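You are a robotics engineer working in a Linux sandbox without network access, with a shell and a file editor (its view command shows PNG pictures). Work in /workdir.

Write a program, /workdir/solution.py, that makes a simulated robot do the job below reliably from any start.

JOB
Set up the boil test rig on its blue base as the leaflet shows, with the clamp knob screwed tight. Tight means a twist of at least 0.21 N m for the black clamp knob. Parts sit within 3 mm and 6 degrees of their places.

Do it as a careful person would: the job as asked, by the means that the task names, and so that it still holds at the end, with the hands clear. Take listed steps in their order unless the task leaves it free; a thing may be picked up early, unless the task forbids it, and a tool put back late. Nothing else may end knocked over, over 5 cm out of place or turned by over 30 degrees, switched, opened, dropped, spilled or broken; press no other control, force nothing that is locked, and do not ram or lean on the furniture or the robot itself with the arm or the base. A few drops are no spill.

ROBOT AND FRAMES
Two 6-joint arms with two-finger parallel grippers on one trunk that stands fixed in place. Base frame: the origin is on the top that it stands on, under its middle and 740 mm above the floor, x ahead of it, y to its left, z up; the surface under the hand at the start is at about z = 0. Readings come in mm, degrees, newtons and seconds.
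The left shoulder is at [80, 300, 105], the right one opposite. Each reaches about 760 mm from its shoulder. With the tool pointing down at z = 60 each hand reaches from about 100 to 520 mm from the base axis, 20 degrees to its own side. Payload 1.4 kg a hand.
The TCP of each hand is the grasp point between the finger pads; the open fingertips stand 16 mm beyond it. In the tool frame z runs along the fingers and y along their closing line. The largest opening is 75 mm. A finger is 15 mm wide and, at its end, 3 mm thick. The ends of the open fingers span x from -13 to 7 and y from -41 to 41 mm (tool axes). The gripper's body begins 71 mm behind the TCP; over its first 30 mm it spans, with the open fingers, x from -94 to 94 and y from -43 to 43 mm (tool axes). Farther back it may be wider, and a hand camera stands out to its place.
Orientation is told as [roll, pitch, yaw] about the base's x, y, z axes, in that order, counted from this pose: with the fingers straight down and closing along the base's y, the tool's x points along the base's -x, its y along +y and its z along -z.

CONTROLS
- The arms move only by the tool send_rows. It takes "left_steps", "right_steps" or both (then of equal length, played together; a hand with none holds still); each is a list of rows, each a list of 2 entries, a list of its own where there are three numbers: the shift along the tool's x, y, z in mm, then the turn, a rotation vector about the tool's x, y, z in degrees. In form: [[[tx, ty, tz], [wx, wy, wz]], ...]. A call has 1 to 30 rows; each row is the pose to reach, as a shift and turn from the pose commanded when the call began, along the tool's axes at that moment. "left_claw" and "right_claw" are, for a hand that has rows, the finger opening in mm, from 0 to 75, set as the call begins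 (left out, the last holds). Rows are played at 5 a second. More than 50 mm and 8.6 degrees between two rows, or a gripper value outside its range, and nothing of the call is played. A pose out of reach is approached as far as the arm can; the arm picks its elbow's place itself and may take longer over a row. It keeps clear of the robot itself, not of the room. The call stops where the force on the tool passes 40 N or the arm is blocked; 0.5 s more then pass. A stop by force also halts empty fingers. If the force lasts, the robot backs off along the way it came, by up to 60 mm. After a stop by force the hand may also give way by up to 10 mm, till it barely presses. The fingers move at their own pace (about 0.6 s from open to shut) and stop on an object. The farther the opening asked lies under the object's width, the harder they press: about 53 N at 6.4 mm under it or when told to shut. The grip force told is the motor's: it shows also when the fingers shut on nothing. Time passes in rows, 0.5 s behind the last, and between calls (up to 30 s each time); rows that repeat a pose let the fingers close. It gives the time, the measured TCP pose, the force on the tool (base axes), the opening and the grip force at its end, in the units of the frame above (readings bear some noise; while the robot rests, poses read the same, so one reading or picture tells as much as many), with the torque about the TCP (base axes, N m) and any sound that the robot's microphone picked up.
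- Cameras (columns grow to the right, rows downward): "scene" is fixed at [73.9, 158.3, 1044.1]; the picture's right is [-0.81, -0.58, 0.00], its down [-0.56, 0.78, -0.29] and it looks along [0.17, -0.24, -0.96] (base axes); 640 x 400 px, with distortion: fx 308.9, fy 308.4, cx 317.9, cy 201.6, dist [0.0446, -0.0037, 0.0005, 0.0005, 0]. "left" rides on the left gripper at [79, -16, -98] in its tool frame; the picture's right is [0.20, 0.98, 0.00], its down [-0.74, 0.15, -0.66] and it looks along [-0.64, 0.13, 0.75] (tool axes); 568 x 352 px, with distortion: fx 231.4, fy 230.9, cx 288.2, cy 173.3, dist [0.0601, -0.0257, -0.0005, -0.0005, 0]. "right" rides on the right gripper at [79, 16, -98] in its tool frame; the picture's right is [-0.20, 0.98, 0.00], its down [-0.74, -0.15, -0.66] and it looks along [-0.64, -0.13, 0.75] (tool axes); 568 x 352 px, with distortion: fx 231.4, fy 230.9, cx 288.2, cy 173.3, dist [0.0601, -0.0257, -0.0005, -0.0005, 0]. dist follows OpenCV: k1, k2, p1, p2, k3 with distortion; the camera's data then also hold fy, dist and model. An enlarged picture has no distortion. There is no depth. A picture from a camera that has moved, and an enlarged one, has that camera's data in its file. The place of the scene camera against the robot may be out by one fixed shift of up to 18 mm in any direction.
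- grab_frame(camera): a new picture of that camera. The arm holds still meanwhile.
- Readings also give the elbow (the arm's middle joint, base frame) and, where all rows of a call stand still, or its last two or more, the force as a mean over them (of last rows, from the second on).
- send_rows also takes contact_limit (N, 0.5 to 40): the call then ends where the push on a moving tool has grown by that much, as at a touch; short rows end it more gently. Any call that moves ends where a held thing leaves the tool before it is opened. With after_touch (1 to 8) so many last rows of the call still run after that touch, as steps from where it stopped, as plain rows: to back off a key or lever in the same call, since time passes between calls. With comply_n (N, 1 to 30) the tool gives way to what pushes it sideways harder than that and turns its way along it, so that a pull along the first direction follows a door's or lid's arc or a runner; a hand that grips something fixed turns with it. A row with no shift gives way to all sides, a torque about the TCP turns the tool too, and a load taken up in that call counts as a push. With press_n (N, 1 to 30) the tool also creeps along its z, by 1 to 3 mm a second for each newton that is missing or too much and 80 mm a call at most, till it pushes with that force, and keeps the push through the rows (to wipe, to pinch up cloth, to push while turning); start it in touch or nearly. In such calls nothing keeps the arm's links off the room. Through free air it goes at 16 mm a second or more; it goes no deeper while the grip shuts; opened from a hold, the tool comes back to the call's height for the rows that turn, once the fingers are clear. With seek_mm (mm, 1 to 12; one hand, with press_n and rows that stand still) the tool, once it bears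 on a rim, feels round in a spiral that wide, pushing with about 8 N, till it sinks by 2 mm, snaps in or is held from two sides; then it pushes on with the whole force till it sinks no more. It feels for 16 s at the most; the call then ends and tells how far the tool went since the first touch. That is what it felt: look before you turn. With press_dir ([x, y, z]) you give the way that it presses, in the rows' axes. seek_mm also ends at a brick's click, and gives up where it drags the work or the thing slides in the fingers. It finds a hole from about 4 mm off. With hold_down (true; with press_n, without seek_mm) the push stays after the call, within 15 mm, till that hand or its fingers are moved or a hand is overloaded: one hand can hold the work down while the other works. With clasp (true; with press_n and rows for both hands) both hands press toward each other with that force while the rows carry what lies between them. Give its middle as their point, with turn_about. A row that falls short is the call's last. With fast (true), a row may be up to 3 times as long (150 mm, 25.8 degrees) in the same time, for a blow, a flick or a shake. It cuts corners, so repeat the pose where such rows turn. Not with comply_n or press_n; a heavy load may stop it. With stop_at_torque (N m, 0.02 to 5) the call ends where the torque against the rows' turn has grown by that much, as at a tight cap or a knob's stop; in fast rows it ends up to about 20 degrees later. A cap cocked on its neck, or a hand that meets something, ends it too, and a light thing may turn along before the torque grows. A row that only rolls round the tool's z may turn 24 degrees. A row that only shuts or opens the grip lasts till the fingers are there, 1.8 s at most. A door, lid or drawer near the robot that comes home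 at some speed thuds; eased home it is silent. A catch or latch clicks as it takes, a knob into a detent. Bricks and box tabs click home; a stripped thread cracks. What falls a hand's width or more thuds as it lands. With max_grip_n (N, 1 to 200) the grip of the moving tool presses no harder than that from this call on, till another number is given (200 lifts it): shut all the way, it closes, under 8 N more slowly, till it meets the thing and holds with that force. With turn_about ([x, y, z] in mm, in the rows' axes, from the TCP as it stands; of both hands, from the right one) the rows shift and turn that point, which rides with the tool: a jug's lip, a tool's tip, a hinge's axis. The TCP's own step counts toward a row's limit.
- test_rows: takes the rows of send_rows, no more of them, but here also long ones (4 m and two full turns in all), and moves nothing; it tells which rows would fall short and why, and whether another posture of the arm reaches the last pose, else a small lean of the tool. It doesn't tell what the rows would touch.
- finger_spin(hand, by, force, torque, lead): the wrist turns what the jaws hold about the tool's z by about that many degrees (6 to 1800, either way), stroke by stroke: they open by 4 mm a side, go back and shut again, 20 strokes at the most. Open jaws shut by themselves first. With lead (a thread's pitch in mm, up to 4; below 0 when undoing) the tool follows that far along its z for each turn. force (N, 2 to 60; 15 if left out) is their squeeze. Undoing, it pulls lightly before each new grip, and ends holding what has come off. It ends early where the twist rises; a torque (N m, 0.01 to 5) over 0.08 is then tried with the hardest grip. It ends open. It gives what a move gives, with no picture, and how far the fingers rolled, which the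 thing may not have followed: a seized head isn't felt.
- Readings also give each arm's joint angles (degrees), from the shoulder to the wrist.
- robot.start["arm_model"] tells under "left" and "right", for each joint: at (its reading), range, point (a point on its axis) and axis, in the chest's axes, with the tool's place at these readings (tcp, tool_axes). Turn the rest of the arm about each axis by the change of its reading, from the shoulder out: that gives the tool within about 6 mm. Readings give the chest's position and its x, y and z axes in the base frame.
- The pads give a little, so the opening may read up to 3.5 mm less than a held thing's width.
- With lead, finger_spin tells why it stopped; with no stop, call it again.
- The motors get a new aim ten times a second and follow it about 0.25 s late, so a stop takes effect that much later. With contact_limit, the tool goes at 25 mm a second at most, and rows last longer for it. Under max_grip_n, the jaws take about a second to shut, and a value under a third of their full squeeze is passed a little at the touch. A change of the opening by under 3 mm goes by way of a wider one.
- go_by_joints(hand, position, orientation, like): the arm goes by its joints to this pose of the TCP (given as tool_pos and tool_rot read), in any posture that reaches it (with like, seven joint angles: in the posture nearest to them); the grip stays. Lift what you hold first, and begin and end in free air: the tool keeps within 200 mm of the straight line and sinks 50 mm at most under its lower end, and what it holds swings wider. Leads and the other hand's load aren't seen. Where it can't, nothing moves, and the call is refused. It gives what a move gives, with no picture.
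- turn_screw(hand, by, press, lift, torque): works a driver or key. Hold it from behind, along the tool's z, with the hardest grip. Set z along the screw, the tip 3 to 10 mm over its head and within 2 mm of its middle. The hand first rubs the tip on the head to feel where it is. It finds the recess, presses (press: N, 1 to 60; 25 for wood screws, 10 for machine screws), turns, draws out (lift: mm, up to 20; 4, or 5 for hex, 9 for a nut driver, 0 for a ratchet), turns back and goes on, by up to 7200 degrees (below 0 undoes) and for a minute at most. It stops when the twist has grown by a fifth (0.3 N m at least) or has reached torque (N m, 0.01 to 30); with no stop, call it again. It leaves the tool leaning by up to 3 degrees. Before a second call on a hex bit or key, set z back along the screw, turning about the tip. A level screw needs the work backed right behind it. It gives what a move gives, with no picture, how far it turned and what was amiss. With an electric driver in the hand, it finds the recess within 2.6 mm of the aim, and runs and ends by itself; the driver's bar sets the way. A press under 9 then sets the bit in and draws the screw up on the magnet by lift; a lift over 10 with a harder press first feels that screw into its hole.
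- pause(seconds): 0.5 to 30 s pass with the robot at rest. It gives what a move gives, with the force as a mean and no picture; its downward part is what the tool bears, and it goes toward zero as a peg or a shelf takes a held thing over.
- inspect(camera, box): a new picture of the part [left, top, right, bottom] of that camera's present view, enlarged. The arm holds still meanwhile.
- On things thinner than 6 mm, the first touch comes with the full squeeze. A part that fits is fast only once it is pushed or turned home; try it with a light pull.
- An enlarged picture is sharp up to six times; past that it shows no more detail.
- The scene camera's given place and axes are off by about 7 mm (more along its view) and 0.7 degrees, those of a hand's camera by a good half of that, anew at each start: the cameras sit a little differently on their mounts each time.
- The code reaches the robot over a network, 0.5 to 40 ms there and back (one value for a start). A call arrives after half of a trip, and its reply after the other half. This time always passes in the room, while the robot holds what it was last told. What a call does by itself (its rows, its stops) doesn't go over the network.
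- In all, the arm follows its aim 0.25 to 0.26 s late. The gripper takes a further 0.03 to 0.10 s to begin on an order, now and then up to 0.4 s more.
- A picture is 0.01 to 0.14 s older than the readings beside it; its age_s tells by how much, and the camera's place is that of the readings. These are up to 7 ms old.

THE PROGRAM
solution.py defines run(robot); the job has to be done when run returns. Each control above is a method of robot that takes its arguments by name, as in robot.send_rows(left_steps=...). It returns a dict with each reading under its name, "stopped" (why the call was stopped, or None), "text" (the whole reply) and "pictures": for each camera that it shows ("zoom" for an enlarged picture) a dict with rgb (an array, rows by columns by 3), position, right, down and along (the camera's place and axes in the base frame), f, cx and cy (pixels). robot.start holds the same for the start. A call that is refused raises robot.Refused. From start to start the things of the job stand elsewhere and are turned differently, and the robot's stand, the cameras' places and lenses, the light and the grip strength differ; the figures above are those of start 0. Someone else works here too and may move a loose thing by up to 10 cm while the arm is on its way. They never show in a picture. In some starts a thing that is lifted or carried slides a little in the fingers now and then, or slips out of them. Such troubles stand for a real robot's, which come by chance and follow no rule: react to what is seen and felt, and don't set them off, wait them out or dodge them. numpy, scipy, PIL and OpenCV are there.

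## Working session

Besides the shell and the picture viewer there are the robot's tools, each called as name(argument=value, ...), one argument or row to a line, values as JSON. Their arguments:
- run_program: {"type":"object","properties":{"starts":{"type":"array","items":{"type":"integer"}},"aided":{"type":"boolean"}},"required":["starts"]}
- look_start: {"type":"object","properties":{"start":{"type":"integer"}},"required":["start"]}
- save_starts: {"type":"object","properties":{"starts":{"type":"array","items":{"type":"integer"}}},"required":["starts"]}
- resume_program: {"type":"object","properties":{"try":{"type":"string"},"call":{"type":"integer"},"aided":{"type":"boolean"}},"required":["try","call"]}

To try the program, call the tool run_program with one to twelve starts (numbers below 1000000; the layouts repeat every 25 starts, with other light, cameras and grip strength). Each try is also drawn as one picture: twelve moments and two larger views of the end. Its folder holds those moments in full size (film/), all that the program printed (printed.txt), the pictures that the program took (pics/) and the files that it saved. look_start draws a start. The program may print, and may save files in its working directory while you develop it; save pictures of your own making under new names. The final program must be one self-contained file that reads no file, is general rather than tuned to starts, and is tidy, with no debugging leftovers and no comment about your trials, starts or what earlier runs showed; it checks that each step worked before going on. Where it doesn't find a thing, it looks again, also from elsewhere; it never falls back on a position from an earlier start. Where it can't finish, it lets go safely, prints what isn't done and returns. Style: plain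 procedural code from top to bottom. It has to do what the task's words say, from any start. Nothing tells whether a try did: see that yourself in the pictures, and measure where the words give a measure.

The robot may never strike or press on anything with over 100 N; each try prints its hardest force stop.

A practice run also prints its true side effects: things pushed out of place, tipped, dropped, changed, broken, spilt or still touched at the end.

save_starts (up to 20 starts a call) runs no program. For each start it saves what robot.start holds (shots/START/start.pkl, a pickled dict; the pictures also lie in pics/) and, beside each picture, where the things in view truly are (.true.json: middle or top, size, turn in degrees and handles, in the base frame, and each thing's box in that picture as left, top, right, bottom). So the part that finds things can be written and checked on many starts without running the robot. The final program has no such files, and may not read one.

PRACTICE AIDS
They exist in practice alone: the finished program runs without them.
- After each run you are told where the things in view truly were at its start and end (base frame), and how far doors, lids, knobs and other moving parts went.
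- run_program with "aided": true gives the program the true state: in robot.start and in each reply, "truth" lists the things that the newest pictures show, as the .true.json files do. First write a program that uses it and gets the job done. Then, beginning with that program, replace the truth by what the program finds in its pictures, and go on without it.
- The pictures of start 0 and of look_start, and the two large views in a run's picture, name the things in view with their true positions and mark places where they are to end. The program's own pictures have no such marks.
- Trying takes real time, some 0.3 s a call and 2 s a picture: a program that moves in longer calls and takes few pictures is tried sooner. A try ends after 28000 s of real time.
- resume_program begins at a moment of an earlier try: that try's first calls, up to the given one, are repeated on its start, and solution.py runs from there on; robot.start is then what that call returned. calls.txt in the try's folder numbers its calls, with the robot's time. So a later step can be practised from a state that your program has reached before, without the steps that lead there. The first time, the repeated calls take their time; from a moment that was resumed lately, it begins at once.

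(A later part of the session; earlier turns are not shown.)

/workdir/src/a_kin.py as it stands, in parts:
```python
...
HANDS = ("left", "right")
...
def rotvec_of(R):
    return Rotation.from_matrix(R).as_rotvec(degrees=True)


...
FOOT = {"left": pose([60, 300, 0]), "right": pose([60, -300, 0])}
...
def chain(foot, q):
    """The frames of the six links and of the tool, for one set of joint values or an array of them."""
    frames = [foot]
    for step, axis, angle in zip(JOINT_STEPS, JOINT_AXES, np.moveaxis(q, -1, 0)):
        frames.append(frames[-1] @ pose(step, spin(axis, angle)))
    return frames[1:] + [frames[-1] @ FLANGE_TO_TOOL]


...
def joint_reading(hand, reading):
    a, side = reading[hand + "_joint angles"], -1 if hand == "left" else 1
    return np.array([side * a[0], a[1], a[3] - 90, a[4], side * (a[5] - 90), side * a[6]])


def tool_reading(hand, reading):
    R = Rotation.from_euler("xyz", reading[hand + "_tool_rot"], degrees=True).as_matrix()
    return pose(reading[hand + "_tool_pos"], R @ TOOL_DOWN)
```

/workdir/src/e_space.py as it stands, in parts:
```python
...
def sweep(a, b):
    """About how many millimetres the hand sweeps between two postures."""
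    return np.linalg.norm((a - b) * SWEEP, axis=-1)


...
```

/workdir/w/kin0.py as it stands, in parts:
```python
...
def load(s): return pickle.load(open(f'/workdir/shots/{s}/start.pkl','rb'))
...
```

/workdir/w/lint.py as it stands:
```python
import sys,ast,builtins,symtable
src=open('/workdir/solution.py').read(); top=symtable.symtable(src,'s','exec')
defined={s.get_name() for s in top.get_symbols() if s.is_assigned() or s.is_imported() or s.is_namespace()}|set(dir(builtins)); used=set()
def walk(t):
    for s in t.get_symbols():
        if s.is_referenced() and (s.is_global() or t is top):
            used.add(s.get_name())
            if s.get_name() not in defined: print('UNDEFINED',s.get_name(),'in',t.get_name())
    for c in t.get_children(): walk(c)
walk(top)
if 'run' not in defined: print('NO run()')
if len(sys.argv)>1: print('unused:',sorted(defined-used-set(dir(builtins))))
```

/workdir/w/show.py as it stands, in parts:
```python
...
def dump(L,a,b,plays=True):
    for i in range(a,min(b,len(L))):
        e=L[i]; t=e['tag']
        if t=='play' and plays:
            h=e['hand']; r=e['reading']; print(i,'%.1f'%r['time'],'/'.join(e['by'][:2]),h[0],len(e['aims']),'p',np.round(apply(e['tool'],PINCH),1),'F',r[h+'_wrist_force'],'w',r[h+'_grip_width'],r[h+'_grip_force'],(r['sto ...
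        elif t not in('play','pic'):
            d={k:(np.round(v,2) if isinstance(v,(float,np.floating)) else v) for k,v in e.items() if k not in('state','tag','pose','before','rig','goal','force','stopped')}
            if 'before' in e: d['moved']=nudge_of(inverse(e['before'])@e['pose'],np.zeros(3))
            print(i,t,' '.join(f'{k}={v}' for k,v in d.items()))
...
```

run_program(
  starts=[3,4,6],
)

```text
start 3: the program ran to its end; ended at 1582 s after 1545 calls; force stops 0; side effects: none; picture: runs/030_start3/film.png
truly, at the start (base frame, mm): round heat tile middle [268.0, 631.0, 7.0], turned -79.0 degrees; brass test burner middle [290.0, 410.0, 20.0], turned 7.0 degrees; white wick roll middle [55.0, 480.0, 15.0], turned 100.0 degrees; copper simmer ring middle [127.0, 113.0, 6.0], turned 0.0 degrees; black spacer middle [477.0, 118.0, 39.0], turned 65.0 degrees; black spacer middle [472.0, 193.0, 39.0], turned 32.0 degrees; red pot ring middle [350.0, -204.0, 19.0], turned -102.0 degrees; small test pot middle [169.0, 295.0, 30.0], turned -107.0 degrees; cork lid middle [482.0, 447.0, 18.0], turned 119.0 degrees; orange probe bung middle [444.0, 78.0, 18.0], turned 175.0 degrees; green probe arm middle [201.0, -104.0, 19.0], turned 10.0 degrees; dial thermometer middle [479.0, -204.0, 21.0], turned -13.0 degrees; draft screen middle [425.0, 355.0, 54.0], turned -90.0 degrees; draft screen middle [425.0, 480.0, 54.0], turned -90.0 degrees; black clamp knob middle [528.0, -118.0, 11.0], turned -87.0 degrees; boil test rig board middle [344.0, 180.0, 25.0], turned -90.0 degrees
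truly, at the end (base frame, mm): round heat tile middle [309.0, 203.0, 30.0], turned 73.0 degrees; brass test burner middle [309.0, 203.0, 42.0], turned -67.0 degrees; white wick roll middle [310.0, 203.0, 49.0], turned -36.0 degrees; copper simmer ring middle [309.0, 203.0, 50.0], turned 31.0 degrees; black spacer middle [309.0, 113.0, 52.0], turned 90.0 degrees; black spacer middle [309.0, 113.0, 131.0], turned 90.0 degrees; red pot ring middle [309.0, 169.0, 92.0], turned -90.0 degrees; small test pot middle [309.0, 202.0, 111.0], turned -27.0 degrees; cork lid middle [310.0, 203.0, 138.0], turned 61.0 degrees; orange probe bung middle [310.0, 203.0, 147.0], turned 159.0 degrees; green probe arm middle [309.0, 156.0, 171.0], turned -90.0 degrees; dial thermometer middle [309.0, 201.0, 141.0], turned 175.0 degrees; draft screen middle [309.0, 267.0, 68.0], turned 180.0 degrees; draft screen middle [369.0, 202.0, 68.0], turned 90.0 degrees; black clamp knob middle [309.0, 113.0, 192.0], turned -123.0 degrees; blue rig base middle [314.0, 181.0, 102.0], turned -90.0 degrees

164 s heat tile l 2.6   ! the heat tile is not where it was
179 s heat tile l 3.0    left -0.1/0 2   seen 0.72 1.00 misfit 0.4 [-0.3 -0.6  0.4  0.1  0. ]
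227 s burner l 1.5    left -0.2/0 2   seen 0.73 0.90 misfit 0.4 [0.2 0.7 0.6 0.2 0. ]
276 s wick l 2.8    left -1.5/0 2   seen 0.77 0.74 misfit 0.8 [ 0.6 -0.  -0.4  0.4 -0.2]
325 s simmer ring l 1.2    left -1.5/0 2   seen 0.83 0.79 misfit 0.6 [-0.2 -0.3  0.   0.2 -0.4]
376 s spacer r 2.9    held up at 19.8/16
   left 16.8/16 2   seen 0.85 0.65 misfit 0.3 [ 0.1 -0.4  0.2 -0.   0.5 -0.5]
445 s pot ring l 4.7   ! the pot ring has slid in the fingers
   left -0.8/0 2   seen 0.59 0.90 misfit 0.7 [-0.2  0.2 -1.5 -1.4  2.3 -0. ]
519 s spacer l 0.8    left 0.2/0 2   seen 0.82 0.82 misfit 0.9 [-0.1  0.   1.4  0.1  0.1  0.3]
575 s pot l 3.3    left -0.1/0 2   seen 0.66 1.00 misfit 0.9 [ 0.8  0.8 -1.5  0.5  2. ]
622 s lid l 2.9    left -0.5/0 2   seen 0.73 1.00 misfit 0.7 [ 1.2  0.3 -2.4  0.4  2.5]
664 s bung l 2.8    left -1.7/0 2   seen 0.87 0.88 misfit 0.5 [ 0.2  0.8 -2.1 -0.   2.2]
707 s probe arm l 1.8   ! the probe arm has slid in the fingers
   left 0.1/0 2   seen 0.56 0.89 misfit 1.9 [-0.1 -0.1 -4.7  0.1  7.   0.1]
  ! the probe arm sits askew
769 s probe arm r 0.4    left 1.4/0 2   seen 0.59 0.92 misfit 1.9 [ 0.2 -0.1 -3.6  0.2  6.8  0.2]
  ! the probe arm sits askew
801 s probe arm r 0.4    held up at 3.0/0
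   left 1.2/0 2   seen 0.53 0.94 misfit 2.6 [-0.4  2.6 -1.8 -0.3  5.3  2.9]
  ! the probe arm sits askew
838 s probe arm r 0.4    left 0.5/0 2   seen 0.54 1.00 misfit 1.7 [ 0.1  1.4 -2.9 -0.8  6.   1.5]
871 s knob r 0.8    held up at 6.1/0
   left -1.4/0 2   seen 0.63 1.00 misfit 0.5 [ 0.2 -1.1 -1.3  0.9  1.1]
916 s strokes of 105 left cost 4.6
   tight after 23 strokes, height 183.7 [0.23 0.22 0.31 0.28 0.34 0.4  0.48]
1350 s thermometer r 2.2    left -1.6/0 2   seen 0.60 0.73 misfit 3.5 [ 4.2 -4.2 -2.2 -2.  -2.9]
  ! the thermometer sits askew
1397 s thermometer l 0.4    left -1.1/0 2   seen 0.62 0.65 misfit 1.4 [-2.3  0.5 -6.2  1.5  1.3]
  ! the thermometer sits askew
1429 s thermometer l 0.4    left -0.5/0 2   seen 0.66 0.68 misfit 1.2 [-2.1 -0.4 -5.4 -1.8  1.7]
1458 s draft screen l 2.1    left -0.2/0 2   seen 0.75 0.76 misfit 0.4 [-0.5 -0.2  0.7 -0.  -0.1 -0.2]
1504 s draft screen l 4.1    left -0.4/0 2   seen 0.77 0.74 misfit 1.2 [-1.9 -0.6  0.8 -0.  -0.1 -0. ]
  ! the draft screen sits askew
1547 s draft screen l 0.2    left -0.5/0 2   seen 0.82 0.50 misfit 1.2 [-1.  -1.8  0.3  2.2  0.1 -0.1]

start 4: the program ran to its end; ended at 972 s after 1032 calls; force stops 0; side effects: none; picture: runs/030_start4/film.png
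truly, at the start (base frame, mm): round heat tile middle [432.0, 125.0, 16.0], turned 25.0 degrees; brass test burner middle [99.0, 128.0, 11.0], turned 136.0 degrees; white wick roll middle [361.0, 453.0, 24.0], turned 100.0 degrees; black spacer middle [454.0, 1.0, 39.0], turned 120.0 degrees; black spacer middle [189.0, -357.0, 30.0], turned 140.0 degrees; red pot ring middle [396.0, -115.0, 19.0], turned -141.0 degrees; small test pot middle [178.0, 187.0, 31.0], turned -39.0 degrees; cork lid middle [234.0, 298.0, 18.0], turned -29.0 degrees; orange probe bung middle [276.0, -314.0, 9.0], turned -64.0 degrees; green probe arm middle [402.0, -336.0, 15.0], turned 128.0 degrees; dial thermometer middle [202.0, -275.0, 30.0], turned 131.0 degrees; draft screen middle [425.0, 255.0, 54.0], turned -90.0 degrees; draft screen middle [425.0, 380.0, 54.0], turned -90.0 degrees; black clamp knob middle [242.0, -122.0, 20.0], turned 42.0 degrees; boil test rig board middle [344.0, 80.0, 25.0], turned -90.0 degrees; blue rig base middle [314.0, 80.0, 102.0], turned -90.0 degrees
truly, at the end (base frame, mm): round heat tile middle [309.0, 102.0, 30.0], turned 54.0 degrees; brass test burner middle [309.0, 102.0, 42.0], turned 0.0 degrees; white wick roll middle [309.0, 102.0, 49.0], turned -8.0 degrees; copper simmer ring middle [309.0, 103.0, 50.0], turned -42.0 degrees; black spacer middle [309.0, 12.0, 53.0], turned 180.0 degrees; black spacer middle [309.0, 12.0, 132.0], turned 180.0 degrees; red pot ring middle [309.0, 68.0, 90.0], turned -90.0 degrees; small test pot middle [309.0, 102.0, 108.0], turned -142.0 degrees; cork lid middle [310.0, 103.0, 135.0], turned -29.0 degrees; orange probe bung middle [310.0, 103.0, 144.0], turned -83.0 degrees; green probe arm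 middle [309.0, 56.0, 170.0], turned -90.0 degrees; dial thermometer middle [202.0, -275.0, 30.0], turned 131.0 degrees; draft screen middle [424.0, 255.0, 54.0], turned -90.0 degrees; draft screen middle [424.0, 380.0, 54.0], turned -90.0 degrees; blue rig base middle [314.0, 80.0, 102.0], turned -90.0 degrees; boil test rig board middle [344.0, 80.0, 25.0], turned -90.0 degrees
164.9 [315.97  81.42] 15
170 s heat tile l 2.6    left -0.4/0 2   seen 0.72 1.00 misfit 0.3 [-0.3  0.3  0.4 -0.1 -0.3]
214 s burner r 1.6    left 0.2/0 2   seen 0.65 0.90 misfit 0.7 [ 1.   0.4  0.7  0.2 -0.4]
267 s wick l 2.6    left -1.3/0 2   seen 0.74 0.70 misfit 0.9 [ 0.2 -0.4 -0.7 -0.3 -0.2]
317 s simmer ring l 0.4    left -1.7/0 2   seen 0.85 0.79 misfit 0.7 [-0.1  0.5 -0.1  0.1  0. ]
364 s spacer r 7.6 regrip  ! no free way for the right arm
381 s spacer r 2.9    left 20.6/20 2   seen 0.81 0.55 misfit 0.3 [-0.2  0.5  0.5  0.1 -0.3 -0.3]
440 s pot ring r 6.0 regrip476 s pot ring l 1.7    left -0.8/0 2   seen 0.63 0.82 misfit 0.6 [ 0.2 -0.  -1.3 -0.9  1.8  0.5]
537 s spacer r 5.9    left -1.2/0 2   seen 0.74 0.82 misfit 1.0 [ 0.5  0.1  1.6 -0.2  0.1  0.2]
588 s pot r 0.6    left -0.2/0 2   seen 0.61 0.86 misfit 0.6 [ 0.7 -0.  -1.8  0.3  1.8]
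636 s lid l 2.7    left -1.4/0 2   seen 0.73 1.00 misfit 0.9 [ 1.5  0.1 -2.   0.6  2.3]
681 s bung r 3.1    held up at 5.8/0
   left -0.9/0 2   seen 0.82 0.86 misfit 1.0 [ 1.3 -1.2 -1.3  0.6  1.6]
  ! the bung sits askew
727 s bung r 0.8   ! the fingers could not get round the bung
740 s bung l 0.9   ! the fingers missed the bung
756 s bung l 0.9    left -2.0/0 2   seen 0.76 0.88 misfit 1.2 [ 1.8 -1.  -1.5  1.   2.2]
792 s probe arm r 1.1    left 1.0/0 2   seen 0.50 0.93 misfit 1.8 [ 1.1 -0.  -3.2  0.5  6.6  1.1]
  ! the probe arm sits askew
829 s probe arm r 0.3    left 0.9/0 2   seen 0.60 0.91 misfit 1.8 [ 0.   0.5 -3.9 -0.7  6.6  1. ]
  ! the probe arm sits askew
856 s probe arm r 0.3    left 1.0/0 2   seen 0.55 0.92 misfit 1.8 [ 0.8  0.7 -3.6 -0.2  6.4  1. ]
  ! the probe arm sits askew
881 s probe arm r 0.3    left 0.9/0 2   seen 0.59 0.79 misfit 1.8 [ 0.  -0.4 -3.7 -0.2  6.5  0.1]
  ! the probe arm sits askew
914 s probe arm r 0.3    left 0.3/0 2   seen 0.59 0.88 misfit 1.9 [-0.1  0.1 -4.6 -0.5  7.   0.2]
  ! the probe arm sits askew
939 s probe arm r 0.3    left 0.6/0 2   seen 0.54 0.88 misfit 1.9 [ 0.2  0.5 -4.  -0.5  6.9  0.6]
  ! the probe arm sits askew
GAVE UP the probe arm could not be put in place

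start 6: the program ran to its end; ended at 1101 s after 1041 calls; force stops 0; side effects: none; picture: runs/030_start6/film.png
truly, at the start (base frame, mm): round heat tile middle [56.0, 102.0, 7.0], turned 94.0 degrees; brass test burner middle [186.0, -201.0, 18.0], turned 145.0 degrees; white wick roll middle [120.0, -129.0, 15.0], turned 103.0 degrees; copper simmer ring middle [158.0, 29.0, 6.0], turned -146.0 degrees; black spacer middle [478.0, -230.0, 39.0], turned -91.0 degrees; black spacer middle [455.0, -340.0, 39.0], turned -21.0 degrees; red pot ring middle [341.0, -310.0, 19.0], turned 67.0 degrees; small test pot middle [253.0, 284.0, 30.0], turned 172.0 degrees; cork lid middle [141.0, 204.0, 9.0], turned 96.0 degrees; orange probe bung middle [200.0, -404.0, 18.0], turned 144.0 degrees; green probe arm middle [434.0, -536.0, 15.0], turned 66.0 degrees; dial thermometer middle [159.0, -463.0, 21.0], turned -77.0 degrees; draft screen middle [425.0, 55.0, 54.0], turned -90.0 degrees; draft screen middle [425.0, 180.0, 54.0], turned -90.0 degrees; black clamp knob middle [470.0, -386.0, 20.0], turned -9.0 degrees; blue rig base middle [314.0, -120.0, 102.0], turned -90.0 degrees
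truly, at the end (base frame, mm): round heat tile middle [291.0, -105.0, 30.0], turned 80.0 degrees; white wick roll middle [292.0, -105.0, 49.0], turned -164.0 degrees; copper simmer ring middle [292.0, -105.0, 50.0], turned 110.0 degrees; black spacer middle [268.0, -192.0, 132.0], turned -105.0 degrees; black spacer middle [268.0, -193.0, 53.0], turned -14.0 degrees; red pot ring middle [282.0, -138.0, 90.0], turned -104.0 degrees; small test pot middle [289.0, -104.0, 108.0], turned -15.0 degrees; cork lid middle [291.0, -103.0, 135.0], turned 3.0 degrees; orange probe bung middle [291.0, -103.0, 144.0], turned -68.0 degrees; green probe arm middle [279.0, -150.0, 170.0], turned -104.0 degrees; draft screen middle [424.0, 55.0, 54.0], turned -90.0 degrees; draft screen middle [424.0, 180.0, 54.0], turned -90.0 degrees; black clamp knob middle [268.0, -192.0, 198.0], turned -45.0 degrees; blue rig base middle [290.0, -128.0, 102.0], turned -104.0 degrees; boil test rig board middle [344.0, -120.0, 25.0], turned -90.0 degrees; boil test rig leaflet middle [604.0, -120.0, 133.0], turned -90.0 degrees
161.9 [ 314.98 -120.17] 16
171 s heat tile r 2.7    left 0.3/0 2   seen 0.73 1.00 misfit 0.4 [ 0.5 -0.4  0.4 -0.2 -0.1]
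222 s burner r 2.4   STOP 244.2 ['travel', 'seat', 'deliver'] None
  ! the right arm did not get through
  ! the burner slipped out of the fingers
258 s burner l 1.5    left 0.2/0 2   seen 0.72 0.89 misfit 0.7 [ 1.1  0.2  0.7 -0.1 -0.2]
301 s wick l 2.6    left 0.0/0 2   seen 0.77 0.75 misfit 1.1 [ 1.8  0.5 -0.7  0.2 -0.2]
  ! the wick sits askew
348 s wick r 3.0    left -1.8/0 2   seen 0.74 0.79 misfit 0.9 [ 0.8  1.  -0.7  0.4 -0. ]
383 s simmer ring r 1.2    left -1.3/0 2   seen 0.87 0.78 misfit 0.7 [ 0.9  0.7 -0.3 -0.2  0.1]
436 s spacer r 3.2    held up at 18.6/16
   left 16.6/16 2   seen 0.84 0.80 misfit 0.4 [ 0.1 -0.6 -0.   0.3  0.1 -0.3]
504 s pot ring r 6.0 regrip540 s pot ring l 1.8    left 0.3/0 2   seen 0.63 0.85 misfit 0.6 [-0.1 -0.2 -1.9 -0.2  2.1 -0.4]
602 s spacer r 2.1    left 0.6/0 2   seen 0.86 0.78 misfit 0.3 [ 0.1 -0.2  0.5 -0.5 -0.1 -0.7]
655 s pot l 0.3    left 0.6/0 2   seen 0.71 0.87 misfit 1.1 [ 0.3 -0.3 -1.2  0.4  1.6]
  ! the pot sits askew
698 s pot r 0.0    left -0.9/0 2   seen 0.76 0.85 misfit 0.8 [ 0.   0.5 -1.9 -0.4  2. ]
735 s lid r 3.5    left -0.8/0 2   seen 0.76 0.92 misfit 0.8 [ 1.4  0.2 -2.5  0.3  2.3]
785 s bung r 2.8    left -0.5/0 2   seen 0.91 0.89 misfit 0.8 [ 1.4 -0.2 -2.2  0.2  2.1]
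839 s probe arm r 10.1 regrip879 s probe arm l 1.8   STOP 900.5 ['travel', 'seat', 'deliver'] None
  ! the left arm did not get through
  ! the probe arm slipped out of the fingers
915 s probe arm l 6.2    left -0.4/0 2   seen 0.54 0.95 misfit 0.8 [ 0.4  0.6 -0.1  0.1  1.8  0.6]
966 s knob r 0.4   ! the knob lies otherwise than planned
977 s knob r 0.5    left -1.1/0 2   seen 0.59 1.00 misfit 0.6 [ 0.4 -0.8 -1.6  2.5  1.5]
1014 s strokes of 105 right cost 5.5
GAVE UP the fingers missed the knob
```

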